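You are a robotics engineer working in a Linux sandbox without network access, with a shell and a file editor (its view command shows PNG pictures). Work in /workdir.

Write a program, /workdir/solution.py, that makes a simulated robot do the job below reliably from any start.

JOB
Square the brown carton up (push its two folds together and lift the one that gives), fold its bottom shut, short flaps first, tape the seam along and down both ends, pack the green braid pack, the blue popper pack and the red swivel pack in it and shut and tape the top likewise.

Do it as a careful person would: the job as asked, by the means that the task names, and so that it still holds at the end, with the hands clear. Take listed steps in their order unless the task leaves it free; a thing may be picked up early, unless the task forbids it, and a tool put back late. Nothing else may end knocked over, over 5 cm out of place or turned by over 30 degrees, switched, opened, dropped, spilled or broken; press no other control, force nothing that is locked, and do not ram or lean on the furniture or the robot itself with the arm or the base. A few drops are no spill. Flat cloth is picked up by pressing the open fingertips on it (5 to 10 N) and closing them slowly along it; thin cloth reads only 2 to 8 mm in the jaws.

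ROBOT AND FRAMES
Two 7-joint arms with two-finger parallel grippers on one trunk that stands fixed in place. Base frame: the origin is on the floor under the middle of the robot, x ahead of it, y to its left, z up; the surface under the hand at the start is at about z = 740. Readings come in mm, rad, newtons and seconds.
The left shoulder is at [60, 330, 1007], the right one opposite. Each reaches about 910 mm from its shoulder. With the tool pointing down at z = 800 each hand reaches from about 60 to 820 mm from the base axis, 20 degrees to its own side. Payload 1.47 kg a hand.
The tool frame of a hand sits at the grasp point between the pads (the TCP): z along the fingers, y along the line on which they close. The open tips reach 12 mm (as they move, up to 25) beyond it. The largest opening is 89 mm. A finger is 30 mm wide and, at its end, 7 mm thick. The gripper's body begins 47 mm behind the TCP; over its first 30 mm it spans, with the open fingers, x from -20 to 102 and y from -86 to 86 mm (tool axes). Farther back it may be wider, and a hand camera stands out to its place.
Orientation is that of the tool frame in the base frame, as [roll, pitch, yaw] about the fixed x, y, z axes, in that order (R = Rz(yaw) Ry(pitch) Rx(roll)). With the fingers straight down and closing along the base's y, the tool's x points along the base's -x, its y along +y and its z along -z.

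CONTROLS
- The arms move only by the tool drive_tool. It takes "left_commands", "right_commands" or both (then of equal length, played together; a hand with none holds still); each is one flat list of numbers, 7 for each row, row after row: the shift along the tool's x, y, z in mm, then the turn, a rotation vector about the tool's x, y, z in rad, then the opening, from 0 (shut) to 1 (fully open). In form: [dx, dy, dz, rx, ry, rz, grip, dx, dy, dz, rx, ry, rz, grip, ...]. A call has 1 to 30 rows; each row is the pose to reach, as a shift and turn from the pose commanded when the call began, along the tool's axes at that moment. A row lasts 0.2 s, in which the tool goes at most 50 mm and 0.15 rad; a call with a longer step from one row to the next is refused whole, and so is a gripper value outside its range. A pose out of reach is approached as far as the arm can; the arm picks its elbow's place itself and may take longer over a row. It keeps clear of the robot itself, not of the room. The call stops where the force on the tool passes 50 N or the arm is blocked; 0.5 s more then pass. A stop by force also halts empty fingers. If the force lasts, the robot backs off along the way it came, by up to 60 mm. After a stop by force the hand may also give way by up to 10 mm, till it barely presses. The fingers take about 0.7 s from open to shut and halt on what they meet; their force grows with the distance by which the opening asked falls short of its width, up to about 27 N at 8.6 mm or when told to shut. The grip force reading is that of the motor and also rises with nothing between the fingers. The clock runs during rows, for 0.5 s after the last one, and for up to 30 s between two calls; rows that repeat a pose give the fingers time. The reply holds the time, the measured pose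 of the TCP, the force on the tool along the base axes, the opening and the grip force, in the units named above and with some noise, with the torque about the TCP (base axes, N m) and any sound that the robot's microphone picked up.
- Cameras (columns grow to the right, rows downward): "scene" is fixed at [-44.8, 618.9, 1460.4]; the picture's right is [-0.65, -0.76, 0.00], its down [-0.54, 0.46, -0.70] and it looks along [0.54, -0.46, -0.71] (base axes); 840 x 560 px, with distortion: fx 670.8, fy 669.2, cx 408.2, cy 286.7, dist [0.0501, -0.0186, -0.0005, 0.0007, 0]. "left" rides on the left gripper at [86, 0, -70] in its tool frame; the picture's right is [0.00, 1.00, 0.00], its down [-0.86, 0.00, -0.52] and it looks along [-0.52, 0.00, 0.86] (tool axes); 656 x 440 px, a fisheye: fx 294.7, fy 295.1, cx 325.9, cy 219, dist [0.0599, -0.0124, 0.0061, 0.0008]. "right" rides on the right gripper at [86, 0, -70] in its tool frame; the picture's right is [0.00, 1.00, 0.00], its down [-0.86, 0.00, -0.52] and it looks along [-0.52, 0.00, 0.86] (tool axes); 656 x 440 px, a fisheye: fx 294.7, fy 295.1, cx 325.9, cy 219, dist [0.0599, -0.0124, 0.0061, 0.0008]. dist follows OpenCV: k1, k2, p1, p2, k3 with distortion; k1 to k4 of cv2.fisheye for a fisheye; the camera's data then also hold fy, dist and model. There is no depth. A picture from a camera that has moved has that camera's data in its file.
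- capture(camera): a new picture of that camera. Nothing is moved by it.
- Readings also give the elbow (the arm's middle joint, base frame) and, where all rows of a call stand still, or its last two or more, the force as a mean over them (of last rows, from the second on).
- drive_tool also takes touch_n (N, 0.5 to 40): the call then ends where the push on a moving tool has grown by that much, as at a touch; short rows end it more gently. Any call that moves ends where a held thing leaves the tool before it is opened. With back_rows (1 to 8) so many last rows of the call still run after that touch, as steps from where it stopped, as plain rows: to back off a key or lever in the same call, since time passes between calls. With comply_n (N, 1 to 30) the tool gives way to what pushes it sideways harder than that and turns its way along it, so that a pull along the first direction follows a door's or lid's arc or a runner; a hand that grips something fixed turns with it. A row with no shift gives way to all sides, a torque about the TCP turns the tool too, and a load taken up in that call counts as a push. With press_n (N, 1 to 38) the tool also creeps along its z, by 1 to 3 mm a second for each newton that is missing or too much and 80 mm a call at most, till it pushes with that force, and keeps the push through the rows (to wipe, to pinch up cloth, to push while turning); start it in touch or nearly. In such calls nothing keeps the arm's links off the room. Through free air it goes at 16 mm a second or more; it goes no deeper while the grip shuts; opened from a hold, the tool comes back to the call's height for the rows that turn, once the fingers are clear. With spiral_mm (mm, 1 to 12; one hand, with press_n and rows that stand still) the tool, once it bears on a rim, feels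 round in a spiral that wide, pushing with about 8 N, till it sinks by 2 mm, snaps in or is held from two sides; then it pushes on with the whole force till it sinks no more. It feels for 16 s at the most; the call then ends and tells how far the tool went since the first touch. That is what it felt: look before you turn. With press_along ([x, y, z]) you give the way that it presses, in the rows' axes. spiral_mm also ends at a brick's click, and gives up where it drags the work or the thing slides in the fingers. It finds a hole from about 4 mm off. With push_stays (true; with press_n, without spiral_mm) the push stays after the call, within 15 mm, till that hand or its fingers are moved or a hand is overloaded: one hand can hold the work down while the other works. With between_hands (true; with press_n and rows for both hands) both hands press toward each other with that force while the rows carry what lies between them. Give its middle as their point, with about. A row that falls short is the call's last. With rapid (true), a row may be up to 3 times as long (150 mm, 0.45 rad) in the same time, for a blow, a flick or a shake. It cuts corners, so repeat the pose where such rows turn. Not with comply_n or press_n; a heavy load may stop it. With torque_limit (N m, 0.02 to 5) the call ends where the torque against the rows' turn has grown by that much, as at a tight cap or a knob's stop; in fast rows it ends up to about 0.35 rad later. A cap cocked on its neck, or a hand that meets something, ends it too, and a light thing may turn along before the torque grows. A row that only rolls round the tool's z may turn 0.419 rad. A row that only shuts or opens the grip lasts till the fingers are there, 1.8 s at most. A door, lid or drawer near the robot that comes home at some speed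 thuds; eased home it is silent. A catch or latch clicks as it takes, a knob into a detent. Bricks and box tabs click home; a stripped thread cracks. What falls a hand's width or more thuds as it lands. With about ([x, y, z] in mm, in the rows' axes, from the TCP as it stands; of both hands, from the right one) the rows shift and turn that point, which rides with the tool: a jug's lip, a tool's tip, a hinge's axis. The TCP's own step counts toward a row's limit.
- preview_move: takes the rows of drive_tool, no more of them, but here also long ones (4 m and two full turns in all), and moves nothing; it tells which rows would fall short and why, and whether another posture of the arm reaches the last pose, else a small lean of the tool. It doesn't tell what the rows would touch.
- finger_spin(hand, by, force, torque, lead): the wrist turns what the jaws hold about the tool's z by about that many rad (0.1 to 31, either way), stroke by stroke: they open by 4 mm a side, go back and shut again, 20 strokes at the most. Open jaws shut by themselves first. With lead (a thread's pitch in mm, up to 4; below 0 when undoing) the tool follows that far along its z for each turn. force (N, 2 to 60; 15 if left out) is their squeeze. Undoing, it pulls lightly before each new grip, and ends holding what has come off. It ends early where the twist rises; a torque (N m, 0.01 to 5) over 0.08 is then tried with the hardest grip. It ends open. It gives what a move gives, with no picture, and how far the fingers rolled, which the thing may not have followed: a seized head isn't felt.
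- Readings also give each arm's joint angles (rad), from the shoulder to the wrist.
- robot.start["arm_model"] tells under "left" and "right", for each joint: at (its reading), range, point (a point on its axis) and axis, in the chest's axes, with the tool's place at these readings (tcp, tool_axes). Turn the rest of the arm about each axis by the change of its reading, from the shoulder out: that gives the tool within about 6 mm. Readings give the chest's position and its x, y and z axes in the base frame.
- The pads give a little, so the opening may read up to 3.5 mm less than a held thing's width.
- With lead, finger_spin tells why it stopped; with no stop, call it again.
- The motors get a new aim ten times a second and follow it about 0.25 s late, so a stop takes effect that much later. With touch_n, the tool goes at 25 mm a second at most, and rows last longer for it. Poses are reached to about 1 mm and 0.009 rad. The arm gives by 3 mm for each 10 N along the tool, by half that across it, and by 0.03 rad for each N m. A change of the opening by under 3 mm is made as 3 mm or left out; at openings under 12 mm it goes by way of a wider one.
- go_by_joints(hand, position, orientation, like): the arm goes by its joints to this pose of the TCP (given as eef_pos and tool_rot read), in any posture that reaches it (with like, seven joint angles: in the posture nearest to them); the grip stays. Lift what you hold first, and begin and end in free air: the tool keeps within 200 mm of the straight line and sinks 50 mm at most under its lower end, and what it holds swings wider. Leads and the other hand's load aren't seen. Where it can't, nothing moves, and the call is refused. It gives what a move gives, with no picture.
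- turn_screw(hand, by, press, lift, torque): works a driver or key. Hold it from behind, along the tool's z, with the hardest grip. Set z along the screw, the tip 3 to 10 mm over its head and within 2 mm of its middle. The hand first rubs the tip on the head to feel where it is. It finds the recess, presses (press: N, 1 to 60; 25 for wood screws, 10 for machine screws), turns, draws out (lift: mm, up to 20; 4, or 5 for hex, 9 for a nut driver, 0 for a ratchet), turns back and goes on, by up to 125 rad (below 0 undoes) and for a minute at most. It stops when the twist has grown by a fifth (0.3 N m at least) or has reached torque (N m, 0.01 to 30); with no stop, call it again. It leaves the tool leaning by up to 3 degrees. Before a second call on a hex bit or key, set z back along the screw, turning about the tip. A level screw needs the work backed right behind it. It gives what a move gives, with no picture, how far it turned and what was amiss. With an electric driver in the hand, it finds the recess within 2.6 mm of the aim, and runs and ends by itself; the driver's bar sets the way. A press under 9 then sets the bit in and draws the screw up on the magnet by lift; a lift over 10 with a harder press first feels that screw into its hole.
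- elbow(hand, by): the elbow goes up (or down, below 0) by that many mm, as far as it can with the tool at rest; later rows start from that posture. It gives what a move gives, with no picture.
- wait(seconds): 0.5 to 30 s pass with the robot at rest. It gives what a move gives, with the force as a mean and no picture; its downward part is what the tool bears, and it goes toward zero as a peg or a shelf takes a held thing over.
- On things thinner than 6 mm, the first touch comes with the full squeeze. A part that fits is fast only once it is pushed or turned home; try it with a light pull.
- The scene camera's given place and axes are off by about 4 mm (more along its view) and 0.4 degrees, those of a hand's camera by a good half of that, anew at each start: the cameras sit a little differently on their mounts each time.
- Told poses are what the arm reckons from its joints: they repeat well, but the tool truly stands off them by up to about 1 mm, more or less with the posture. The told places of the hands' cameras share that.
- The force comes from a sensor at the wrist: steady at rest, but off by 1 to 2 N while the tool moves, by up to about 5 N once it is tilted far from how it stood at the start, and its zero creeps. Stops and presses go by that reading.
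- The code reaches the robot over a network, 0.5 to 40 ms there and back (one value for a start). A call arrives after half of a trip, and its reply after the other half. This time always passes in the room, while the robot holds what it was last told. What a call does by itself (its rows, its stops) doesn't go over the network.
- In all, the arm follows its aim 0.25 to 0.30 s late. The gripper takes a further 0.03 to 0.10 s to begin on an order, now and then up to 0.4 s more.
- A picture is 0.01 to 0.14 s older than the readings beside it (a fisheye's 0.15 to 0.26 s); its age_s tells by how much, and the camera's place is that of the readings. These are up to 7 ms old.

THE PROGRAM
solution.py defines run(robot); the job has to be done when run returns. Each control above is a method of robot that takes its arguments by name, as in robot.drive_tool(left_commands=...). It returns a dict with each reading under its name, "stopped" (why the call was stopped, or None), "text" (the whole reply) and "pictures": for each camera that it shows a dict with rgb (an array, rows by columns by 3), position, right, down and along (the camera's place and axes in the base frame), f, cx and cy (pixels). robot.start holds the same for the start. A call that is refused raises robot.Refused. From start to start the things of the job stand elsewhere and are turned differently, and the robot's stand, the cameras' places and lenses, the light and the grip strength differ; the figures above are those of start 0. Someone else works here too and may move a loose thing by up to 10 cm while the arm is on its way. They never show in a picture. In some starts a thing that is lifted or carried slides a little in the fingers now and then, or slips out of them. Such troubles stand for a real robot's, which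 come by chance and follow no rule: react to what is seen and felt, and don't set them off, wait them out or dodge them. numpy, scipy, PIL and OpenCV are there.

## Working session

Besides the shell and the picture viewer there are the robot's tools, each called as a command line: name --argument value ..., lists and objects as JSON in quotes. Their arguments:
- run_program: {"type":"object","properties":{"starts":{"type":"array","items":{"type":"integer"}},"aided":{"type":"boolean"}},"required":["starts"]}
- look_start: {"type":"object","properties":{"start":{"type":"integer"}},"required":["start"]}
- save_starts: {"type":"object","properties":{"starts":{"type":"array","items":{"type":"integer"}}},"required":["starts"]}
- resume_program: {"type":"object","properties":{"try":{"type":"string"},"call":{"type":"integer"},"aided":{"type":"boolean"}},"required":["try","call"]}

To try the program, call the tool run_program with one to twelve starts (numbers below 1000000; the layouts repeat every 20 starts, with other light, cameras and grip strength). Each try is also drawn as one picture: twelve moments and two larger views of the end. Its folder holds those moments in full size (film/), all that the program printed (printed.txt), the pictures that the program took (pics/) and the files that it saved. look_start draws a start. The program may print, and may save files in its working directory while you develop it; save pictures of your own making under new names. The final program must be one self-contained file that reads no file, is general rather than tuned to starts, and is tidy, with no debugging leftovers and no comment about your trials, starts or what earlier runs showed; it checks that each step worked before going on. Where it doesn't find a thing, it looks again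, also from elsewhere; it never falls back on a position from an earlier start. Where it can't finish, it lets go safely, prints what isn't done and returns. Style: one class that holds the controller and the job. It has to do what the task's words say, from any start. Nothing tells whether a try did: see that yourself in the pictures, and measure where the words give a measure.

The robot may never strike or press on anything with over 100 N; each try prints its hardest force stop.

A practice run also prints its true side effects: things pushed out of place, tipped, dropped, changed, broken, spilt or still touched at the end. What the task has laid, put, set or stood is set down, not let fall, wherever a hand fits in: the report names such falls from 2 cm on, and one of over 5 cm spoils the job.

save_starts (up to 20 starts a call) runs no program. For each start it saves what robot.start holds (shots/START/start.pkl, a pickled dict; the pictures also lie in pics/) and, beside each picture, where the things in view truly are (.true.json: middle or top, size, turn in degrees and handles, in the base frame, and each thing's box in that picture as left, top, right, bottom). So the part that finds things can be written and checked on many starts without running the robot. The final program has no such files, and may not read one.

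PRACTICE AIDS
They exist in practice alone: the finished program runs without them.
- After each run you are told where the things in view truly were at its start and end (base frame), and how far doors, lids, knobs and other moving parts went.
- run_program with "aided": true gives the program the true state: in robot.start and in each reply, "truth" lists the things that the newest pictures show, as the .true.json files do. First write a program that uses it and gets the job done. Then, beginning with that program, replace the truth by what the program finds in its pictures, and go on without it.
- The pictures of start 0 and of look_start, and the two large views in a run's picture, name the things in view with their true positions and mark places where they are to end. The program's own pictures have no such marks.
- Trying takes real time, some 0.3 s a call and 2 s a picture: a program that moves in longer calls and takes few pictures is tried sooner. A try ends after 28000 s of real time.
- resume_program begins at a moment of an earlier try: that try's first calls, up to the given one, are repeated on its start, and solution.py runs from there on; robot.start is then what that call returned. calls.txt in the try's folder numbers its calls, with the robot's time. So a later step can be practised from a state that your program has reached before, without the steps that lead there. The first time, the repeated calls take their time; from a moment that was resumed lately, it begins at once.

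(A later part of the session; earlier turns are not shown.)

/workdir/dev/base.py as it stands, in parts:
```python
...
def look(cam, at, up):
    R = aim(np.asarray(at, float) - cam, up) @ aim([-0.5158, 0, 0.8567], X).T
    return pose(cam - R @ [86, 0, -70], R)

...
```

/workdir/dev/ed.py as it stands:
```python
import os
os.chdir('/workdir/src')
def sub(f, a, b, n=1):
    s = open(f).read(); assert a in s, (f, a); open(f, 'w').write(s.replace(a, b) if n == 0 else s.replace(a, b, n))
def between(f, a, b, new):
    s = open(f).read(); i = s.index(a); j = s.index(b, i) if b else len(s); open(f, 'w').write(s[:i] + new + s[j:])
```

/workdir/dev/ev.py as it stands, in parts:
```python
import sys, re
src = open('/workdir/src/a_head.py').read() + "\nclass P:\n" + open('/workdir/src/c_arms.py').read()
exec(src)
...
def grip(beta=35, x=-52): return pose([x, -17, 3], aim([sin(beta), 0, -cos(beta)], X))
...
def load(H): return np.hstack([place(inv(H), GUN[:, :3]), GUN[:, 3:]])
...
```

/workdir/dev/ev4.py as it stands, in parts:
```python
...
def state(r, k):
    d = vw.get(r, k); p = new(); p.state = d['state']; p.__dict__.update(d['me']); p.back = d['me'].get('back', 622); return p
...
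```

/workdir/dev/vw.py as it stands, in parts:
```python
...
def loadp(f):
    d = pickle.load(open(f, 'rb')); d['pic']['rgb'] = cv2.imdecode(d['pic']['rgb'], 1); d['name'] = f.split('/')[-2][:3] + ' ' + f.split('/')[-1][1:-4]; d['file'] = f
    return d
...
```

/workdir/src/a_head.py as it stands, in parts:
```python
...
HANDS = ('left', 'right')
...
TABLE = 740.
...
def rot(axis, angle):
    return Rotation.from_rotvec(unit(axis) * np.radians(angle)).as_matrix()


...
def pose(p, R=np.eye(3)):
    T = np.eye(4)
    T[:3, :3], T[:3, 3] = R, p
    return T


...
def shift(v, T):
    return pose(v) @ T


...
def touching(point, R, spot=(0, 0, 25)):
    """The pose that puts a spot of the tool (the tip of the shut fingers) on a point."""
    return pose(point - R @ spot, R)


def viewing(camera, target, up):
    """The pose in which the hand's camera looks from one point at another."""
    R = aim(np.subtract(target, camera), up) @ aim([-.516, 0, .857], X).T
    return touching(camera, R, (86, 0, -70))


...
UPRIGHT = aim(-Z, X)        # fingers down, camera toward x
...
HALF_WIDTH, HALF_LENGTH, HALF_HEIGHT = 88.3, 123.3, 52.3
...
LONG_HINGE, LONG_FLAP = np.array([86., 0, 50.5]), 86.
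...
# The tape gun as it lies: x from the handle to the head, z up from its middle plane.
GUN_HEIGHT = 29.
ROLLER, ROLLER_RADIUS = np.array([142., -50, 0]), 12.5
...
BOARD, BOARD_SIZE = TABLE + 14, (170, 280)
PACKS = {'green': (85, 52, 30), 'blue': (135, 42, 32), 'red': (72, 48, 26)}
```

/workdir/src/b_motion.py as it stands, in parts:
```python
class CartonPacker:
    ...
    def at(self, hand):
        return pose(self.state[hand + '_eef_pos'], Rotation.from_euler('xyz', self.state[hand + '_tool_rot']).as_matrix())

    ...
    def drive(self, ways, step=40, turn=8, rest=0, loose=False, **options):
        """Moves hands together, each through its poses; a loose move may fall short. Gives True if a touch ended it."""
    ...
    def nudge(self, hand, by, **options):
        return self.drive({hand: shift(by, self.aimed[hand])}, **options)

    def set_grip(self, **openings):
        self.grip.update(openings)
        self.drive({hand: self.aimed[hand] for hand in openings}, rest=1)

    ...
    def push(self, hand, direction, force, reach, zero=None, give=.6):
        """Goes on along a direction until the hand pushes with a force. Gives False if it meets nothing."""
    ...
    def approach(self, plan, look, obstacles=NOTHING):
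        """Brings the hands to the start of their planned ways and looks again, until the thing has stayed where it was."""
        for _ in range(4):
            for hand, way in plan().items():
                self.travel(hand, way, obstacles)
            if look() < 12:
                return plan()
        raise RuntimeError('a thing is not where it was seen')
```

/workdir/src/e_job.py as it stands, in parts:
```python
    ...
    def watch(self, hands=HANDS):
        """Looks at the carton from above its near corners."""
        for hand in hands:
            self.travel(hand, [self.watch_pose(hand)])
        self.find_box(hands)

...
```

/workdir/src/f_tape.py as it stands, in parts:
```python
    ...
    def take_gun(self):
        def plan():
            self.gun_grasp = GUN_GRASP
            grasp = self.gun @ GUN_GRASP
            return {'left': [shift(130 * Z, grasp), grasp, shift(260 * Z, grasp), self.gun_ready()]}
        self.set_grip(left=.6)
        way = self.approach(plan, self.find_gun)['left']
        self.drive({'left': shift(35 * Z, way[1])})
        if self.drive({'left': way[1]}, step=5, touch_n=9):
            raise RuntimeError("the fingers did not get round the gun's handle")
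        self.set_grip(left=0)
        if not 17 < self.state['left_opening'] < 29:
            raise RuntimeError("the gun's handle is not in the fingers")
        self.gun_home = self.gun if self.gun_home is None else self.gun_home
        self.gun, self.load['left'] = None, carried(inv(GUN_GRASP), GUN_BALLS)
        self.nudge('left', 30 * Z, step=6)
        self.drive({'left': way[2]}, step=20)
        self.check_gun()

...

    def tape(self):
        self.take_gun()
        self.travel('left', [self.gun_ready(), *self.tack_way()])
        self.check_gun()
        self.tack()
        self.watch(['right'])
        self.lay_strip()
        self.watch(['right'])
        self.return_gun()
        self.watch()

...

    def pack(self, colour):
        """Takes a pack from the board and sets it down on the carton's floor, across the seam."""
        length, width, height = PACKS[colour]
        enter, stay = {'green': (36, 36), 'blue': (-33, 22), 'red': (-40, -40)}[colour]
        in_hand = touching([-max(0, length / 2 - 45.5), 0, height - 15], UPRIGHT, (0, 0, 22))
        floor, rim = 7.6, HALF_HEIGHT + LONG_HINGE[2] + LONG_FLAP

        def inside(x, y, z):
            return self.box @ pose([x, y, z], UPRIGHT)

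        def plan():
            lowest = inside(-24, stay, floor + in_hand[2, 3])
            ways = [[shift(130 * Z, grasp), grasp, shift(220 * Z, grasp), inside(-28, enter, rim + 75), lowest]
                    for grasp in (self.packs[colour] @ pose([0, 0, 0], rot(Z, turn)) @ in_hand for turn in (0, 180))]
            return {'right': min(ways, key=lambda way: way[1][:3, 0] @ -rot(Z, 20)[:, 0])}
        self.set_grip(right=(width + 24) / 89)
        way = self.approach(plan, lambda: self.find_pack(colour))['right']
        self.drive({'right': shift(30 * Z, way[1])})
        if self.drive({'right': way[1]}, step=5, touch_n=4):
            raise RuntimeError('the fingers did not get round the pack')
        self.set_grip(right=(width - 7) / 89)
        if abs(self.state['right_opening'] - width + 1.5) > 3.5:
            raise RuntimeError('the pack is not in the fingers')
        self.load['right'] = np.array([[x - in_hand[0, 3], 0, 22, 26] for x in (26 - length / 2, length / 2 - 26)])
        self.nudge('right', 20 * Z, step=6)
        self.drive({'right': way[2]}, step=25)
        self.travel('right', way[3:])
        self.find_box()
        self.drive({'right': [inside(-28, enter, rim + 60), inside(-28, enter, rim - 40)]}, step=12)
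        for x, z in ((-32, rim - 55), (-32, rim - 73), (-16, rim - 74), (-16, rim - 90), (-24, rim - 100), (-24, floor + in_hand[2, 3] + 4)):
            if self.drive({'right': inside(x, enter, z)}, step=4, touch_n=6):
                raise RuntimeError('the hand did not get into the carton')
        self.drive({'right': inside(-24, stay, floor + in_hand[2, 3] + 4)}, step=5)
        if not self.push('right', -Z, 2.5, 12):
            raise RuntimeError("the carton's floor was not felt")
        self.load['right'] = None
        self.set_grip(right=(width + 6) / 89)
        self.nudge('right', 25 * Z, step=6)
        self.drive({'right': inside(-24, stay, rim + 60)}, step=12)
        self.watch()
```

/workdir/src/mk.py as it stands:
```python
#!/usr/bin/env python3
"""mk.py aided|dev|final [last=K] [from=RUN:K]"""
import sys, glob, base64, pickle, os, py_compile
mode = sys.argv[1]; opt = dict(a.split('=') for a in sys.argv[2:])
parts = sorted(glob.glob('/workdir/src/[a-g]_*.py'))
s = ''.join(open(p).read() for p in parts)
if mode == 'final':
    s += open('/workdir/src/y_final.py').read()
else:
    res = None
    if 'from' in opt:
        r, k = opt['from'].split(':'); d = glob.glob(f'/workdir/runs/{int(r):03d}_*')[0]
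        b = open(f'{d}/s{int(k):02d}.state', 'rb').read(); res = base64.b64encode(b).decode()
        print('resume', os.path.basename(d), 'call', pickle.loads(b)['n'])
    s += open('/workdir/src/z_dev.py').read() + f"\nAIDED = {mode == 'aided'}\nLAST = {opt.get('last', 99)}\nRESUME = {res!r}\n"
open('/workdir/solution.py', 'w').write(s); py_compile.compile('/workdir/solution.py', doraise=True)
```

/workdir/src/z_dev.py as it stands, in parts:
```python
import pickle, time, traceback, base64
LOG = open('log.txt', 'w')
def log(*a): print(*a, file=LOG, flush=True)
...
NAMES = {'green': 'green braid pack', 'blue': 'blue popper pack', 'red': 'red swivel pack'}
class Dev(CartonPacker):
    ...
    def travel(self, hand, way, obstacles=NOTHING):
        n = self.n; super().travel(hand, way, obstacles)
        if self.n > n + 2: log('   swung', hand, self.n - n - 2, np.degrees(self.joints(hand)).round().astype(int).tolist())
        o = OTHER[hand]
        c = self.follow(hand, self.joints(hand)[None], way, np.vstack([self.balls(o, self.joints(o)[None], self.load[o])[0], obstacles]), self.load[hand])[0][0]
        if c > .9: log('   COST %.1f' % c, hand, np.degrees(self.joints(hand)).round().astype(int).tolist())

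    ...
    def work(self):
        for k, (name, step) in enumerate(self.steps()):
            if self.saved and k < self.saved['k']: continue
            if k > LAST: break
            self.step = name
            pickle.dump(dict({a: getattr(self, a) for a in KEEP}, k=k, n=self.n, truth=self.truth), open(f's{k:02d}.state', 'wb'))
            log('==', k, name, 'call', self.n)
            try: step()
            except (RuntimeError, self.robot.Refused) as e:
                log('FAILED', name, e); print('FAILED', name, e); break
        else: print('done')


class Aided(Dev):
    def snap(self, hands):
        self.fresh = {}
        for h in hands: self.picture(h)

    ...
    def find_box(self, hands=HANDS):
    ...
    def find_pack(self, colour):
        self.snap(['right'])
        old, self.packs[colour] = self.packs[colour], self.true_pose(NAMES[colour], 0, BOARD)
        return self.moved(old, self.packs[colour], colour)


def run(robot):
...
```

resume_program --try "028_start17" --call 272 --aided true

```text
start 17: the program ran to its end; ended at 598 s after 123 calls; force stops 0; side effects: none; picture: runs/030_start17/film.png
truly, at the start (base frame, mm): brown carton middle [460.0, 193.0, 742.0], turned -82.0 degrees; green braid pack middle [383.0, -242.0, 769.0], turned 54.0 degrees; brown carton inside top [416.0, 188.0, 828.0], turned -82.0 degrees; blue popper pack middle [456.0, -295.0, 770.0], turned 54.0 degrees; red swivel pack middle [529.0, -347.0, 767.0], turned 54.0 degrees; order board middle [456.0, -295.0, 747.0], turned 54.0 degrees; brown carton right bottom flap middle [398.0, -22.0, 745.0], turned to -0.0 degrees (shut 90.0, open 0.0); brown carton left wall middle [455.0, 228.0, 749.0], turned to 2.0 degrees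 (shut 90.0, open 0.0); brown carton left bottom flap middle [366.0, 216.0, 749.0], turned to 0.0 degrees (shut 90.0, open 0.0); brown carton front bottom flap middle [367.0, 181.0, 742.0], turned to 0.0 degrees (shut 90.0, open 0.0); brown carton right wall middle [487.0, -10.0, 745.0], turned to 2.0 degrees (shut 90.0, open 0.0); brown carton back bottom flap middle [389.0, 13.0, 752.0], turned to 0.0 degrees (shut 90.0, open 0.0); brown carton left top flap middle [544.0, 240.0, 749.0], turned to 0.0 degrees (shut 90.0, open 0.0); brown carton back wall middle [482.0, 25.0, 752.0], turned to 178.0 degrees (shut 90.0, open 0.0); brown carton front top flap middle [553.0, 206.0, 742.0], turned to 0.0 degrees (shut 90.0, open 0.0); brown carton back top flap middle [575.0, 38.0, 752.0], turned to 0.0 degrees (shut 90.0, open 0.0)
truly, at the end (base frame, mm): brown carton middle [541.0, 155.0, 792.0], turned -93.0 degrees; green braid pack middle [427.0, 201.0, 762.0], turned -3.0 degrees; brown carton inside top [454.0, 159.0, 748.0], turned -93.0 degrees; blue popper pack middle [448.0, 138.0, 762.0], turned -2.0 degrees; red swivel pack middle [444.0, -313.0, 767.0], turned 56.0 degrees; order board middle [456.0, -295.0, 747.0], turned 54.0 degrees; brown carton left top flap middle [460.0, 281.0, 882.0], turned to -0.0 degrees (shut 90.0, open 0.0); brown carton back top flap middle [367.0, 163.0, 886.0], turned to -0.1 degrees (shut 90.0, open 0.0); brown carton front top flap middle [542.0, 155.0, 886.0], turned to -1.4 degrees (shut 90.0, open 0.0); brown carton left wall middle [460.0, 281.0, 792.0], turned to 89.9 degrees (shut 90.0, open 0.0); brown carton back wall middle [367.0, 163.0, 792.0], turned to 90.1 degrees (shut 90.0, open 0.0); brown carton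 right top flap middle [449.0, 37.0, 882.0], turned to -0.0 degrees (shut 90.0, open 0.0); brown carton left bottom flap middle [458.0, 238.0, 745.0], turned to 89.7 degrees (shut 90.0, open 0.0); red tape gun middle [459.0, 448.0, 769.0], turned 7.0 degrees; brown carton back bottom flap middle [411.0, 161.0, 742.0], turned to 90.0 degrees (shut 90.0, open 0.0); brown carton right wall middle [448.0, 37.0, 792.0], turned to 89.9 degrees (shut 90.0, open 0.0)
truly, parts that move: brown carton right bottom flap turns from 90 (shut) to 0 (open) degrees: -0 at the start, -0 to 90 on the way, 89.7 at the end; brown carton left wall turns from 90 (shut) to 0 (open) degrees: 2 at the start, 2 to 89.9 on the way, 89.9 at the end; brown carton left bottom flap turns from 90 (shut) to 0 (open) degrees: 0 at the start, 0 to 90 on the way, 89.7 at the end; brown carton front bottom flap turns from 90 (shut) to 0 (open) degrees: 0 at the start, 0 to 90.3 on the way, 90 at the end; brown carton right wall turns from 90 (shut) to 0 (open) degrees: 2 at the start, 2 to 89.9 on the way, 89.9 at the end; brown carton back bottom flap turns from 90 (shut) to 0 (open) degrees: 0 at the start, 0 to 90.3 on the way, 90 at the end; brown carton left top flap turns from 90 (shut) to 0 (open) degrees: 0 at the start, 0 to 0 on the way, -0 at the end; brown carton back wall turns from 90 (shut) to 0 (open) degrees: 178 at the start, 90.1 to 178 on the way, 90.1 at the end
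FAILED packing the red pack the pack is not in the fingers
```

```bash
cd /workdir/dev; ./lg | grep -v preview | awk '/== 8/ {f=1} f {print}'
```

```text
== 8 packing the green pack call 313
314 499s dr pack/set_grip:209 R[351, -80, 1092] f[-0.1, 3.5, -1.8] o76  
319 503s dr travel/travel:253 R[383, -242, 922] f[0.1, 0.3, 0.1] o76  
   swung right 3 [71, -38, -51, 146, -32, 64, -12]
321 504s dr _run_module_/pack:778 R[383, -242, 821] f[0.2, 0.1, -0.1] o76  
322 507s dr _run_module_/pack:779 R[382, -242, 792] f[0.2, 0.4, 0.2] o76  
323 509s dr pack/set_grip:209 R[383, -241, 792] f[-2.3, -1.1, 7.2] o51  
324 510s dr _run_module_/pack:785 R[383, -242, 812] f[0.1, 0.3, -0.1] o51  
325 512s dr _run_module_/pack:786 R[382, -242, 1012] f[0.0, 0.5, -0.2] o51  
327 515s dr travel/travel:253 R[418, 147, 1004] f[0.2, 0.4, -0.1] o51  
   box [444. 110.] 0.0 
330 517s dr _run_module_/pack:789 R[416, 146, 889] f[0.0, 0.5, -0.2] o51  
331 519s dr _run_module_/pack:791 R[413, 146, 873] f[0.2, 0.4, -0.3] o51  
332 520s dr _run_module_/pack:791 R[413, 147, 855] f[0.1, 0.3, -0.2] o51  
333 522s dr _run_module_/pack:791 R[429, 146, 854] f[-0.7, 0.1, -0.1] o51  
334 524s dr _run_module_/pack:791 R[429, 146, 839] f[0.1, 0.4, -0.3] o51 <w90 0,0,1,1 [536, 110, 792] -2/90> 
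335 525s dr _run_module_/pack:791 R[421, 147, 829] f[0.5, 0.5, -0.2] o51 <w90 0,0,0,1 [536, 110, 792] -2/90> 
336 528s dr _run_module_/pack:791 R[420, 147, 788] f[0.1, 0.4, -0.3] o51 <w90 0,0,0,1 [536, 111, 792] -2/90> 
337 528s dr _run_module_/pack:793 R[420, 147, 788] f[0.0, 0.4, -0.3] o51  
338 529s dr pack/push:219 R[420, 146, 785] f[0.5, 0.4, 0.2] o51 <w90 0,0,0,1 [535, 111, 792] -2/90> stopped in row 3 (right hand): touch
339 530s dr pack/push:226 R[420, 147, 785] f[0.2, 0.4, 2.1] o51  
340 532s dr pack/set_grip:209 R[420, 147, 784] f[0.0, 0.3, 0.3] o58  
341 533s dr _run_module_/pack:798 R[421, 147, 809] f[0.2, 0.3, 0.2] o58  
342 536s dr _run_module_/pack:799 R[420, 145, 989] f[0.1, 0.5, 0.0] o58  
344 537s dr travel/travel:253 L[353, 300, 1092] f[-0.2, -0.1, 0.8] o49  
346 540s dr travel/travel:253 R[354, -81, 1092] f[0.4, 3.2, -2.0] o58  
   box [449. 114.] -2.0 
   MOVED box [5. 4.] -2
== 9 packing the blue pack call 348
349 541s dr pack/set_grip:209 R[354, -80, 1092] f[-0.3, 3.5, -1.9] o66  
351 544s dr travel/travel:253 R[443, -313, 924] f[0.1, 0.4, 0.3] o66  
353 545s dr _run_module_/pack:778 R[443, -313, 823] f[0.1, 0.3, 0.3] o66  
354 547s dr _run_module_/pack:779 R[443, -313, 793] f[0.1, 0.5, 0.5] o66  
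355 548s dr pack/set_grip:209 R[443, -313, 794] f[0.4, 0.6, 0.5] o41  
356 550s dr _run_module_/pack:785 R[444, -314, 814] f[0.1, 0.2, -0.4] o41  
357 552s dr _run_module_/pack:786 R[443, -313, 1014] f[0.2, 0.1, -0.3] o41  
359 555s dr travel/travel:253 R[420, 82, 1003] f[0.6, -0.8, 0.4] o41  
   box [449. 114.] -2.0 
362 557s dr _run_module_/pack:789 R[419, 82, 888] f[-0.2, 0.4, -0.4] o41  
363 559s dr _run_module_/pack:791 R[415, 83, 874] f[0.0, 0.5, -0.3] o41  
364 560s dr _run_module_/pack:791 R[415, 83, 855] f[0.1, 0.5, -0.2] o41  
365 562s dr _run_module_/pack:791 R[431, 82, 854] f[0.1, 0.3, -0.5] o41  
366 563s dr _run_module_/pack:791 R[430, 82, 838] f[-0.4, 0.2, -0.5] o41 <w90 0,0,0,2 [538, 111, 792] -1/90> 
367 565s dr _run_module_/pack:791 R[423, 82, 828] f[0.3, 0.4, -0.3] o41 <w90 0,0,0,2 [539, 111, 792] -1/90> 
368 568s dr _run_module_/pack:791 R[424, 82, 790] f[0.1, 0.6, -0.2] o41  
369 571s dr _run_module_/pack:793 R[426, 137, 791] f[0.1, -0.8, 1.2] o41 <w90 0,0,0,2 [540, 150, 792] -2/90> 
370 572s dr pack/push:219 R[426, 137, 790] f[-0.1, -0.5, 0.7] o41 <w90 0,0,0,1 [541, 153, 792] -3/90> stopped in row 2 (right hand): touch
371 572s dr pack/push:226 R[426, 137, 790] f[-0.1, 0.0, 2.1] o41  
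372 574s dr pack/push:226 R[426, 137, 789] f[-3.3, -4.8, 14.0] o41 <w90 0,0,0,1 [541, 155, 792] -3/90> 
373 575s dr pack/push:226 R[426, 137, 794] f[-0.1, 0.6, -0.4] o41  
374 576s dr pack/push:226 R[426, 137, 791] f[0.2, 0.5, -0.4] o41  
375 576s dr pack/push:226 R[426, 137, 788] f[0.1, 0.5, -0.3] o41  
376 578s dr pack/push:226 R[426, 137, 786] f[0.1, 0.5, 2.7] o41  
377 579s dr pack/push:226 R[426, 137, 786] f[1.1, 1.1, 3.8] o41  
378 580s dr pack/set_grip:209 R[425, 137, 785] f[0.1, 0.7, 0.1] o48  
379 582s dr _run_module_/pack:798 R[425, 137, 810] f[0.0, 0.5, 0.1] o48  
380 585s dr _run_module_/pack:799 R[425, 137, 988] f[0.1, 0.5, -0.2] o48  
382 586s dr travel/travel:253 L[365, 306, 1092] f[-0.2, -0.2, 0.9] o49  
384 589s dr travel/travel:253 R[358, -76, 1092] f[-0.4, 3.5, -1.2] o48  
   box [455. 160.] -3.0 
   MOVED box [ 6. 46.] -1
== 10 packing the red pack call 386
387 590s dr pack/set_grip:209 R[358, -76, 1092] f[-0.3, 3.7, -1.9] o72  
391 593s dr travel/travel:253 R[528, -346, 917] f[0.0, 0.3, 0.2] o72  
   swung right 2 [100, -19, -97, 121, -23, 58, -39]
393 595s dr _run_module_/pack:778 R[529, -347, 818] f[-0.1, 0.4, 0.2] o72  
394 597s dr _run_module_/pack:779 R[528, -347, 787] f[0.0, 0.4, 0.3] o72  
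395 598s dr pack/set_grip:209 R[529, -346, 787] f[-0.1, 0.5, 0.4] o41  
FAILED packing the red pack the pack is not in the fingers
FAILED packing the red pack the pack is not in the fingers
```

```bash
cd /workdir/dev; python3 - <<'E'
import vw, glob
for f in sorted(glob.glob('/workdir/runs/030_start17/p*.pkl')):
    d=vw.loadp(f); print(d['name'], d['n'], [(t['name'][:4],t['centre'],t['yaw']) for t in d['truth'] if 'pack' in t['name']])
E
python3 - <<'E'
import sys; sys.path.insert(0,'/workdir/dev')
from ed import *
between('f_tape.py', "    def pack(self, colour):", None, '''    def pack(self, colour):
        """Takes a pack from the board and sets it down on the carton's floor."""
        (length, width, height), (turn, x, y, ahead) = PACKS[colour], BERTHS[colour]
        in_hand = touching([-ahead, 0, height - 15], UPRIGHT, (0, 0, 22))
        low, rim = 7.6 + in_hand[2, 3], HALF_HEIGHT + LONG_HINGE[2] + LONG_FLAP

        def inside(x, y, z):
            return self.box @ pose([x, y, z], rot(Z, turn) @ UPRIGHT)

        def entry():
            if turn:
                return [inside(0, .7 * y, rim + 60), inside(0, .7 * y, low + 50), inside(0, y, low + 46), inside(0, y, low + 4)]
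            # Across the seam the camera just fits between the long flaps: it goes in first and leans on the far one.
            return [inside(x + aside, y, z) for aside, z in ((-6, rim + 60), (-8, rim - 55), (-8, rim - 73), (8, rim - 74), (8, rim - 90),
                                                              (0, rim - 100), (0, low + 4))]

        def plan():
            grasps = [self.packs[colour] @ pose([0, 0, 0], rot(Z, half)) @ in_hand for half in (0, 180)]
            grasp = max(grasps, key=lambda grasp: grasp[:3, 0] @ rot(Z, turn / 3)[:, 0])
            return {'right': [shift(130 * Z, grasp), grasp, shift(220 * Z, grasp), shift(15 * Z, entry()[0]), entry()[-1]]}
        self.set_grip(right=(width + 24) / 89)
        way = self.approach(plan, lambda: self.find_pack(colour))['right']
        self.drive({'right': shift(30 * Z, way[1])})
        if self.drive({'right': way[1]}, step=5, touch_n=4):
            raise RuntimeError('the fingers did not get round the pack')
        self.set_grip(right=(width - 6) / 89)
        if abs(self.state['right_opening'] - width + 1.5) > 3:
            raise RuntimeError('the pack is not in the fingers')
        self.load['right'] = np.array([[ahead + x, 0, 22, 26] for x in (26 - length / 2, length / 2 - 26)])
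        self.nudge('right', 20 * Z, step=6)
        self.drive({'right': way[2]}, step=25)
        self.travel('right', way[3:])
        self.find_box()
        self.drive({'right': entry()[0]})
        if self.drive({'right': entry()[1:]}, step=5, touch_n=6):
            raise RuntimeError('the hand did not get into the carton')
        if not self.push('right', -Z, 2.5, 12):
            raise RuntimeError("the carton's floor was not felt")
        self.load['right'] = None
        self.set_grip(right=(width + 6) / 89)
        self.nudge('right', 25 * Z, step=6)
        self.nudge('right', (rim + 35 - low) * Z, step=12)
        self.watch()
''')
sub('a_head.py', "'red': (72, 48, 26)}\n", """'red': (72, 48, 26)}
# Each pack's berth: the hand's turn and place in the carton, and how far the pack's middle lies ahead of the fingers.
BERTHS = {'green': (90, 0, -54, -20), 'blue': (0, -24, 13, 22), 'red': (-90, 0, 57, -24)}
""")
sub('z_dev.py', """        self.snap(['right'])
        old, self.packs""", """        self.snap(['right'])
        if NAMES[colour] not in self.fresh:
            log('   NOT IN VIEW', colour)
            self.travel('right', [viewing([450, -230, 1200], [470, -230, TABLE], X)]); self.snap(['right'])
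        old, self.packs""")
E
cd ../src; ./mk.py aided from=30:8
```

```text
030 001_left_find_box 287 [('gree', [383.0, -242.0, 769.0], 54.0), ('blue', [456.0, -295.0, 770.0], 54.0), ('red ', [529.0, -347.0, 767.0], 54.0)]
030 002_right_find_box 288 [('gree', [383.0, -242.0, 769.0], 54.0), ('blue', [456.0, -295.0, 770.0], 54.0), ('red ', [529.0, -347.0, 767.0], 54.0)]
030 003_left_find_box 312 [('gree', [383.0, -242.0, 769.0], 54.0), ('blue', [456.0, -295.0, 770.0], 54.0), ('red ', [529.0, -347.0, 767.0], 54.0)]
030 004_right_find_box 313 [('gree', [383.0, -242.0, 769.0], 54.0), ('blue', [456.0, -295.0, 770.0], 54.0), ('red ', [529.0, -347.0, 767.0], 54.0)]
030 005_right_find_pack 320 [('gree', [383.0, -242.0, 769.0], 54.0), ('blue', [456.0, -295.0, 770.0], 54.0), ('red ', [529.0, -347.0, 767.0], 54.0)]
030 006_left_find_box 328 [('gree', [418.0, 147.0, 981.0], 0.0), ('blue', [456.0, -295.0, 770.0], 54.0), ('red ', [529.0, -347.0, 767.0], 54.0)]
030 007_right_find_box 329 [('gree', [417.0, 147.0, 980.0], 0.0), ('blue', [456.0, -295.0, 770.0], 54.0), ('red ', [529.0, -347.0, 767.0], 54.0)]
030 008_left_find_box 347 [('gree', [420.0, 145.0, 762.0], 0.0), ('blue', [456.0, -295.0, 770.0], 54.0), ('red ', [529.0, -347.0, 767.0], 54.0)]
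030 009_right_find_box 348 [('gree', [420.0, 145.0, 762.0], 0.0), ('blue', [456.0, -295.0, 770.0], 54.0), ('red ', [529.0, -347.0, 767.0], 54.0)]
030 010_right_find_pack 352 [('gree', [420.0, 145.0, 762.0], 0.0), ('blue', [456.0, -295.0, 770.0], 54.0), ('red ', [529.0, -347.0, 767.0], 54.0)]
030 011_left_find_box 360 [('gree', [420.0, 145.0, 762.0], 0.0), ('blue', [442.0, 81.0, 979.0], -2.0), ('red ', [529.0, -347.0, 767.0], 54.0)]
030 012_right_find_box 361 [('gree', [420.0, 145.0, 762.0], 0.0), ('blue', [442.0, 82.0, 979.0], -2.0), ('red ', [529.0, -347.0, 767.0], 54.0)]
030 013_left_find_box 385 [('gree', [427.0, 201.0, 762.0], -3.0), ('blue', [448.0, 138.0, 762.0], -2.0), ('red ', [529.0, -347.0, 767.0], 54.0)]
030 014_right_find_box 386 [('gree', [427.0, 201.0, 762.0], -3.0), ('blue', [448.0, 138.0, 762.0], -2.0), ('red ', [529.0, -347.0, 767.0], 54.0)]
030 015_right_find_pack 392 [('gree', [427.0, 201.0, 762.0], -3.0), ('blue', [448.0, 138.0, 762.0], -2.0), ('red ', [529.0, -347.0, 767.0], 54.0)]
resume 030_start17 call 313
```

resume_program --try "030_start17" --call 313 --aided true

```text
start 17: the program ran to its end; ended at 585 s after 64 calls; force stops 0; side effects: none; picture: runs/031_start17/film.png
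truly, at the start (base frame, mm): brown carton middle [460.0, 193.0, 742.0], turned -82.0 degrees; green braid pack middle [383.0, -242.0, 769.0], turned 54.0 degrees; brown carton inside top [416.0, 188.0, 828.0], turned -82.0 degrees; blue popper pack middle [456.0, -295.0, 770.0], turned 54.0 degrees; red swivel pack middle [529.0, -347.0, 767.0], turned 54.0 degrees; order board middle [456.0, -295.0, 747.0], turned 54.0 degrees; brown carton right bottom flap middle [398.0, -22.0, 745.0], turned to -0.0 degrees (shut 90.0, open 0.0); brown carton left wall middle [455.0, 228.0, 749.0], turned to 2.0 degrees (shut 90.0, open 0.0); brown carton left bottom flap middle [366.0, 216.0, 749.0], turned to 0.0 degrees (shut 90.0, open 0.0); brown carton front bottom flap middle [367.0, 181.0, 742.0], turned to 0.0 degrees (shut 90.0, open 0.0); brown carton right wall middle [487.0, -10.0, 745.0], turned to 2.0 degrees (shut 90.0, open 0.0); brown carton back bottom flap middle [389.0, 13.0, 752.0], turned to 0.0 degrees (shut 90.0, open 0.0); brown carton left top flap middle [544.0, 240.0, 749.0], turned to 0.0 degrees (shut 90.0, open 0.0); brown carton back wall middle [482.0, 25.0, 752.0], turned to 178.0 degrees (shut 90.0, open 0.0); brown carton front top flap middle [553.0, 206.0, 742.0], turned to 0.0 degrees (shut 90.0, open 0.0); brown carton back top flap middle [575.0, 38.0, 752.0], turned to 0.0 degrees (shut 90.0, open 0.0)
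truly, at the end (base frame, mm): brown carton middle [534.0, 110.0, 792.0], turned -92.0 degrees; green braid pack middle [445.0, 38.0, 762.0], turned 89.0 degrees; brown carton inside top [447.0, 112.0, 748.0], turned -92.0 degrees; blue popper pack middle [443.0, 124.0, 760.0], turned 0.0 degrees; red swivel pack middle [444.0, -313.0, 767.0], turned 56.0 degrees; order board middle [456.0, -295.0, 747.0], turned 54.0 degrees; brown carton left top flap middle [450.0, 234.0, 882.0], turned to -0.0 degrees (shut 90.0, open 0.0); brown carton back top flap middle [361.0, 114.0, 886.0], turned to 1.1 degrees (shut 90.0, open 0.0); brown carton left wall middle [450.0, 234.0, 792.0], turned to 89.9 degrees (shut 90.0, open 0.0); brown carton right wall middle [444.0, -10.0, 792.0], turned to 89.9 degrees (shut 90.0, open 0.0); brown carton front top flap middle [535.0, 110.0, 886.0], turned to -1.5 degrees (shut 90.0, open 0.0); brown carton right top flap middle [444.0, -10.0, 882.0], turned to -0.0 degrees (shut 90.0, open 0.0); brown carton back wall middle [360.0, 114.0, 792.0], turned to 90.1 degrees (shut 90.0, open 0.0); brown carton left bottom flap middle [449.0, 191.0, 746.0], turned to 89.9 degrees (shut 90.0, open 0.0); brown carton right bottom flap middle [445.0, 33.0, 746.0], turned to 89.9 degrees (shut 90.0, open 0.0); red tape gun middle [459.0, 448.0, 769.0], turned 7.0 degrees
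truly, parts that move: brown carton right bottom flap turns from 90 (shut) to 0 (open) degrees: -0 at the start, -0 to 89.9 on the way, 89.9 at the end; brown carton left wall turns from 90 (shut) to 0 (open) degrees: 2 at the start, 2 to 89.9 on the way, 89.9 at the end; brown carton left bottom flap turns from 90 (shut) to 0 (open) degrees: 0 at the start, 0 to 89.9 on the way, 89.9 at the end; brown carton front bottom flap turns from 90 (shut) to 0 (open) degrees: 0 at the start, 0 to 90.2 on the way, 90.2 at the end; brown carton right wall turns from 90 (shut) to 0 (open) degrees: 2 at the start, 2 to 89.9 on the way, 89.9 at the end; brown carton back bottom flap turns from 90 (shut) to 0 (open) degrees: 0 at the start, 0 to 90.2 on the way, 90.2 at the end; brown carton left top flap turns from 90 (shut) to 0 (open) degrees: 0 at the start, 0 to 0 on the way, -0 at the end; brown carton back wall turns from 90 (shut) to 0 (open) degrees: 178 at the start, 90.1 to 178 on the way, 90.1 at the end
FAILED packing the red pack the pack is not in the fingers
```

```bash
cd /workdir/dev; ./lg | grep -v preview | head -90
```

```text
== 8 packing the green pack call 313
314 499s dr pack/set_grip:211 R[351, -80, 1092] f[-0.1, 3.6, -1.7] o76 <w90 0,0,1,0 [530, 110, 792] 0/90> 
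319 503s dr travel/travel:255 R[395, -226, 921] f[0.2, 0.4, 0.2] o76  
   swung right 3 [58, -26, -39, 144, -18, 58, -21]
321 504s dr _run_module_/pack:785 R[395, -226, 820] f[0.2, 0.2, -0.1] o76  
322 506s dr _run_module_/pack:786 R[396, -226, 790] f[0.1, 0.4, 0.2] o76  
323 508s dr pack/set_grip:211 R[395, -226, 791] f[-0.2, 0.4, 0.3] o51  
324 509s dr _run_module_/pack:792 R[396, -226, 811] f[0.2, 0.6, -0.4] o51  
325 511s dr _run_module_/pack:793 R[395, -225, 1011] f[0.2, 0.5, -0.4] o51  
327 514s dr travel/travel:255 R[443, 71, 1005] f[0.0, 0.4, -0.5] o51  
   box [444. 110.] 0.0 
330 516s dr _run_module_/pack:796 R[443, 71, 989] f[0.0, 0.5, -0.2] o51  
331 522s dr _run_module_/pack:797 R[443, 72, 840] f[0.1, 0.5, -0.3] o51  
332 526s dr _run_module_/pack:797 R[443, 56, 788] f[0.2, 0.5, -0.5] o51  
333 527s dr pack/push:221 R[443, 56, 784] f[0.3, 0.2, 0.4] o51  stopped in row 4 (right hand): touch
334 528s dr pack/push:228 R[443, 56, 784] f[1.1, 1.3, 2.0] o51  
335 529s dr pack/set_grip:211 R[443, 56, 783] f[0.2, 0.3, 0.2] o58  
336 530s dr _run_module_/pack:803 R[443, 56, 809] f[0.2, 0.3, 0.0] o58  
337 534s dr _run_module_/pack:804 R[442, 56, 988] f[0.0, 0.4, 0.0] o58  
339 535s dr travel/travel:255 L[353, 300, 1092] f[-0.1, -0.1, 1.1] o49  
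341 537s dr travel/travel:255 R[353, -80, 1092] f[-0.1, 3.6, -1.7] o58  
   box [444. 110.] 0.0 
== 9 packing the blue pack call 343
344 538s dr pack/set_grip:211 R[353, -79, 1092] f[-0.2, 3.7, -1.9] o66  
346 541s dr travel/travel:255 R[443, -313, 923] f[0.0, 0.6, 0.0] o66  
348 542s dr _run_module_/pack:785 R[444, -312, 823] f[0.2, 0.5, 0.3] o66  
349 544s dr _run_module_/pack:786 R[443, -312, 793] f[0.2, 0.3, 0.4] o66  
350 545s dr pack/set_grip:211 R[443, -312, 793] f[-0.1, 0.2, 0.7] o41  
351 547s dr _run_module_/pack:792 R[444, -312, 813] f[0.0, 0.6, -0.2] o41  
352 549s dr _run_module_/pack:793 R[443, -312, 1013] f[0.1, 0.6, -0.6] o41  
354 552s dr travel/travel:255 R[414, 122, 1006] f[0.2, 0.5, -0.4] o41  
   box [444. 110.] 0.0 
357 554s dr _run_module_/pack:796 R[414, 123, 991] f[0.2, 0.3, -0.4] o41  
358 560s dr _run_module_/pack:797 R[420, 124, 858] f[0.0, 0.4, -0.2] o41  
359 564s dr _run_module_/pack:797 R[420, 124, 792] f[0.0, 0.5, -0.3] o41 <w90 0,0,1,2 [534, 110, 792] -2/90> 
360 566s dr pack/push:221 R[421, 124, 782] f[0.2, 0.5, 0.3] o41  stopped in row 5 (right hand): touch
361 567s dr pack/push:228 R[421, 124, 782] f[-0.4, 0.0, 2.4] o41  
362 568s dr pack/set_grip:211 R[421, 124, 782] f[0.1, 0.4, 0.2] o48  
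363 570s dr _run_module_/pack:803 R[421, 124, 807] f[0.0, 0.4, 0.0] o48  
364 573s dr _run_module_/pack:804 R[421, 124, 984] f[0.1, 0.4, 0.0] o48  
366 574s dr travel/travel:255 L[353, 300, 1092] f[-0.2, 0.1, 1.0] o49  
368 577s dr travel/travel:255 R[353, -80, 1092] f[-0.4, 3.6, -1.6] o48  
   box [448. 113.] -2.0 
   MOVED box [4. 3.] -2
== 10 packing the red pack call 370
371 578s dr pack/set_grip:211 R[353, -80, 1092] f[-0.1, 3.8, -1.9] o72  
373 581s dr travel/travel:255 R[545, -326, 920] f[0.1, 1.3, 1.0] o72  
375 582s dr _run_module_/pack:785 R[544, -327, 816] f[-0.2, 0.6, 0.0] o72  
376 584s dr _run_module_/pack:786 R[543, -328, 786] f[0.1, 0.5, 0.3] o72  
377 585s dr pack/set_grip:211 R[543, -328, 786] f[0.0, 0.4, 0.4] o42  
FAILED packing the red pack the pack is not in the fingers
FAILED packing the red pack the pack is not in the fingers
```

```bash
cd /workdir/dev; python3 - <<'E'
from ed import *
sub('b_motion.py', """        raise RuntimeError('a thing is not where it was seen')
""", """        raise RuntimeError('a thing is not where it was seen')

    def grasp(self, hand, plan, look, width):
        \"\"\"Follows a thing down to the second pose of the planned way and shuts the fingers on it. Gives the way.\"\"\"
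        for _ in range(4):
            way = self.approach(plan, look)[hand]
            self.drive({hand: shift(35 * Z, way[1])})
            if look() < 12:
                break
            self.drive({hand: way[0]})
        else:
            raise RuntimeError('a thing is not where it was seen')
        way = plan()[hand]
        self.drive({hand: shift(30 * Z, way[1])})
        if self.drive({hand: way[1]}, step=5, touch_n=7):
            raise RuntimeError('the fingers did not get round the thing')
        self.set_grip(**{hand: 0 if hand == 'left' else (width - 6) / 89})
        if abs(self.state[hand + '_opening'] - width + 1.5) > 3:
            raise RuntimeError('the thing is not in the fingers')
        return way

    def back_off(self):
        \"\"\"Lifts the hands clear after a failure, with what they hold.\"\"\"
        for hand in HANDS:
            self.aimed[hand] = self.at(hand)
            if self.load[hand] is None and self.state[hand + '_opening'] > 89 * self.grip[hand] + 3:
                self.set_grip(**{hand: min(1, (self.state[hand + '_opening'] + 8) / 89)})
        away = {hand: -self.aimed[hand][:3, 2] for hand in HANDS}
        for lift in (12, 200):
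            ways = {hand: shift(np.clip(1060 - self.aimed[hand][2, 3], 0, lift) * (Z + (lift < 20) * away[hand]), self.aimed[hand]) for hand in HANDS}
            self.drive(ways, step=lift / 12 + 3, loose=True)
""")
between('f_tape.py', "        way = self.approach(plan, self.find_gun)['left']", "        self.gun_home = self.gun if", "        way = self.grasp('left', plan, self.find_gun, HANDLE_WIDTH)\n")
between('f_tape.py', "        way = self.approach(plan, lambda: self.find_pack(colour))['right']", "        self.load['right'] = np.array", "        way = self.grasp('right', plan, lambda: self.find_pack(colour), width)\n")
sub('a_head.py', "GUN_HEIGHT = 29.", "GUN_HEIGHT, HANDLE_WIDTH = 29., 24.")
sub('f_tape.py', "    def tape(self):\n        self.take_gun()", "    def tape(self):\n        if self.load['left'] is None:\n            self.take_gun()")
sub('z_dev.py', """            try: step()
            except (RuntimeError, self.robot.Refused) as e:
                log('FAILED', name, e); print('FAILED', name, e); break
""", """            for attempt in range(TRIES):
                try: step(); break
                except (RuntimeError, self.robot.Refused) as e:
                    log('FAILED', name, e); print('FAILED', name, e)
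                    if 'not in the fingers' not in str(e) and 'get round' not in str(e): return
                    self.back_off()
            else: return
""")
sub('z_dev.py', "LOG = open", "TRIES = 3\nLOG = open")
E
cd ../src; ./mk.py aided from=31:10
```

```text
resume 031_start17 call 370
```

resume_program --try "031_start17" --call 370 --aided true

```text
start 17: the program ran to its end; ended at 936 s after 246 calls; force stops 0; side effects: none; picture: runs/032_start17/film.png
truly, at the start (base frame, mm): brown carton middle [460.0, 193.0, 742.0], turned -82.0 degrees; green braid pack middle [383.0, -242.0, 769.0], turned 54.0 degrees; brown carton inside top [416.0, 188.0, 828.0], turned -82.0 degrees; blue popper pack middle [456.0, -295.0, 770.0], turned 54.0 degrees; red swivel pack middle [529.0, -347.0, 767.0], turned 54.0 degrees; order board middle [456.0, -295.0, 747.0], turned 54.0 degrees; brown carton right bottom flap middle [398.0, -22.0, 745.0], turned to -0.0 degrees (shut 90.0, open 0.0); brown carton left wall middle [455.0, 228.0, 749.0], turned to 2.0 degrees (shut 90.0, open 0.0); brown carton left bottom flap middle [366.0, 216.0, 749.0], turned to 0.0 degrees (shut 90.0, open 0.0); brown carton front bottom flap middle [367.0, 181.0, 742.0], turned to 0.0 degrees (shut 90.0, open 0.0); brown carton right wall middle [487.0, -10.0, 745.0], turned to 2.0 degrees (shut 90.0, open 0.0); brown carton back bottom flap middle [389.0, 13.0, 752.0], turned to 0.0 degrees (shut 90.0, open 0.0); brown carton left top flap middle [544.0, 240.0, 749.0], turned to 0.0 degrees (shut 90.0, open 0.0); brown carton back wall middle [482.0, 25.0, 752.0], turned to 178.0 degrees (shut 90.0, open 0.0); brown carton front top flap middle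 [553.0, 206.0, 742.0], turned to 0.0 degrees (shut 90.0, open 0.0); brown carton back top flap middle [575.0, 38.0, 752.0], turned to 0.0 degrees (shut 90.0, open 0.0)
truly, at the end (base frame, mm): brown carton middle [516.0, 68.0, 792.0], turned -120.0 degrees; brown carton right top flap middle [402.0, 42.0, 839.0], turned to 90.0 degrees (shut 90.0, open 0.0); brown carton left top flap middle [479.0, 179.0, 839.0], turned to 90.0 degrees (shut 90.0, open 0.0); brown carton right wall middle [380.0, 5.0, 792.0], turned to 89.9 degrees (shut 90.0, open 0.0); brown carton left wall middle [500.0, 217.0, 792.0], turned to 89.9 degrees (shut 90.0, open 0.0); brown carton back top flap middle [402.0, 132.0, 843.0], turned to 90.2 degrees (shut 90.0, open 0.0); brown carton front top flap middle [478.0, 89.0, 843.0], turned to 90.3 degrees (shut 90.0, open 0.0); red tape gun middle [461.0, 446.0, 769.0], turned 6.0 degrees; brown carton back wall middle [365.0, 153.0, 792.0], turned to 90.1 degrees (shut 90.0, open 0.0); order board middle [456.0, -295.0, 747.0], turned 54.0 degrees; carton leaflet middle [757.0, 60.0, 873.0], turned -90.0 degrees
truly, parts that move: brown carton right bottom flap turns from 90 (shut) to 0 (open) degrees: -0 at the start, -0 to 89.9 on the way, 89.7 at the end; brown carton left wall turns from 90 (shut) to 0 (open) degrees: 2 at the start, 2 to 89.9 on the way, 89.9 at the end; brown carton left bottom flap turns from 90 (shut) to 0 (open) degrees: 0 at the start, 0 to 89.9 on the way, 89.7 at the end; brown carton front bottom flap turns from 90 (shut) to 0 (open) degrees: 0 at the start, 0 to 90.2 on the way, 90 at the end; brown carton right wall turns from 90 (shut) to 0 (open) degrees: 2 at the start, 2 to 89.9 on the way,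 89.9 at the end; brown carton back bottom flap turns from 90 (shut) to 0 (open) degrees: 0 at the start, 0 to 90.2 on the way, 90 at the end; brown carton left top flap turns from 90 (shut) to 0 (open) degrees: 0 at the start, 0 to 123.3 on the way, 90 at the end; brown carton back wall turns from 90 (shut) to 0 (open) degrees: 178 at the start, 90.1 to 178 on the way, 90.1 at the end
done
```

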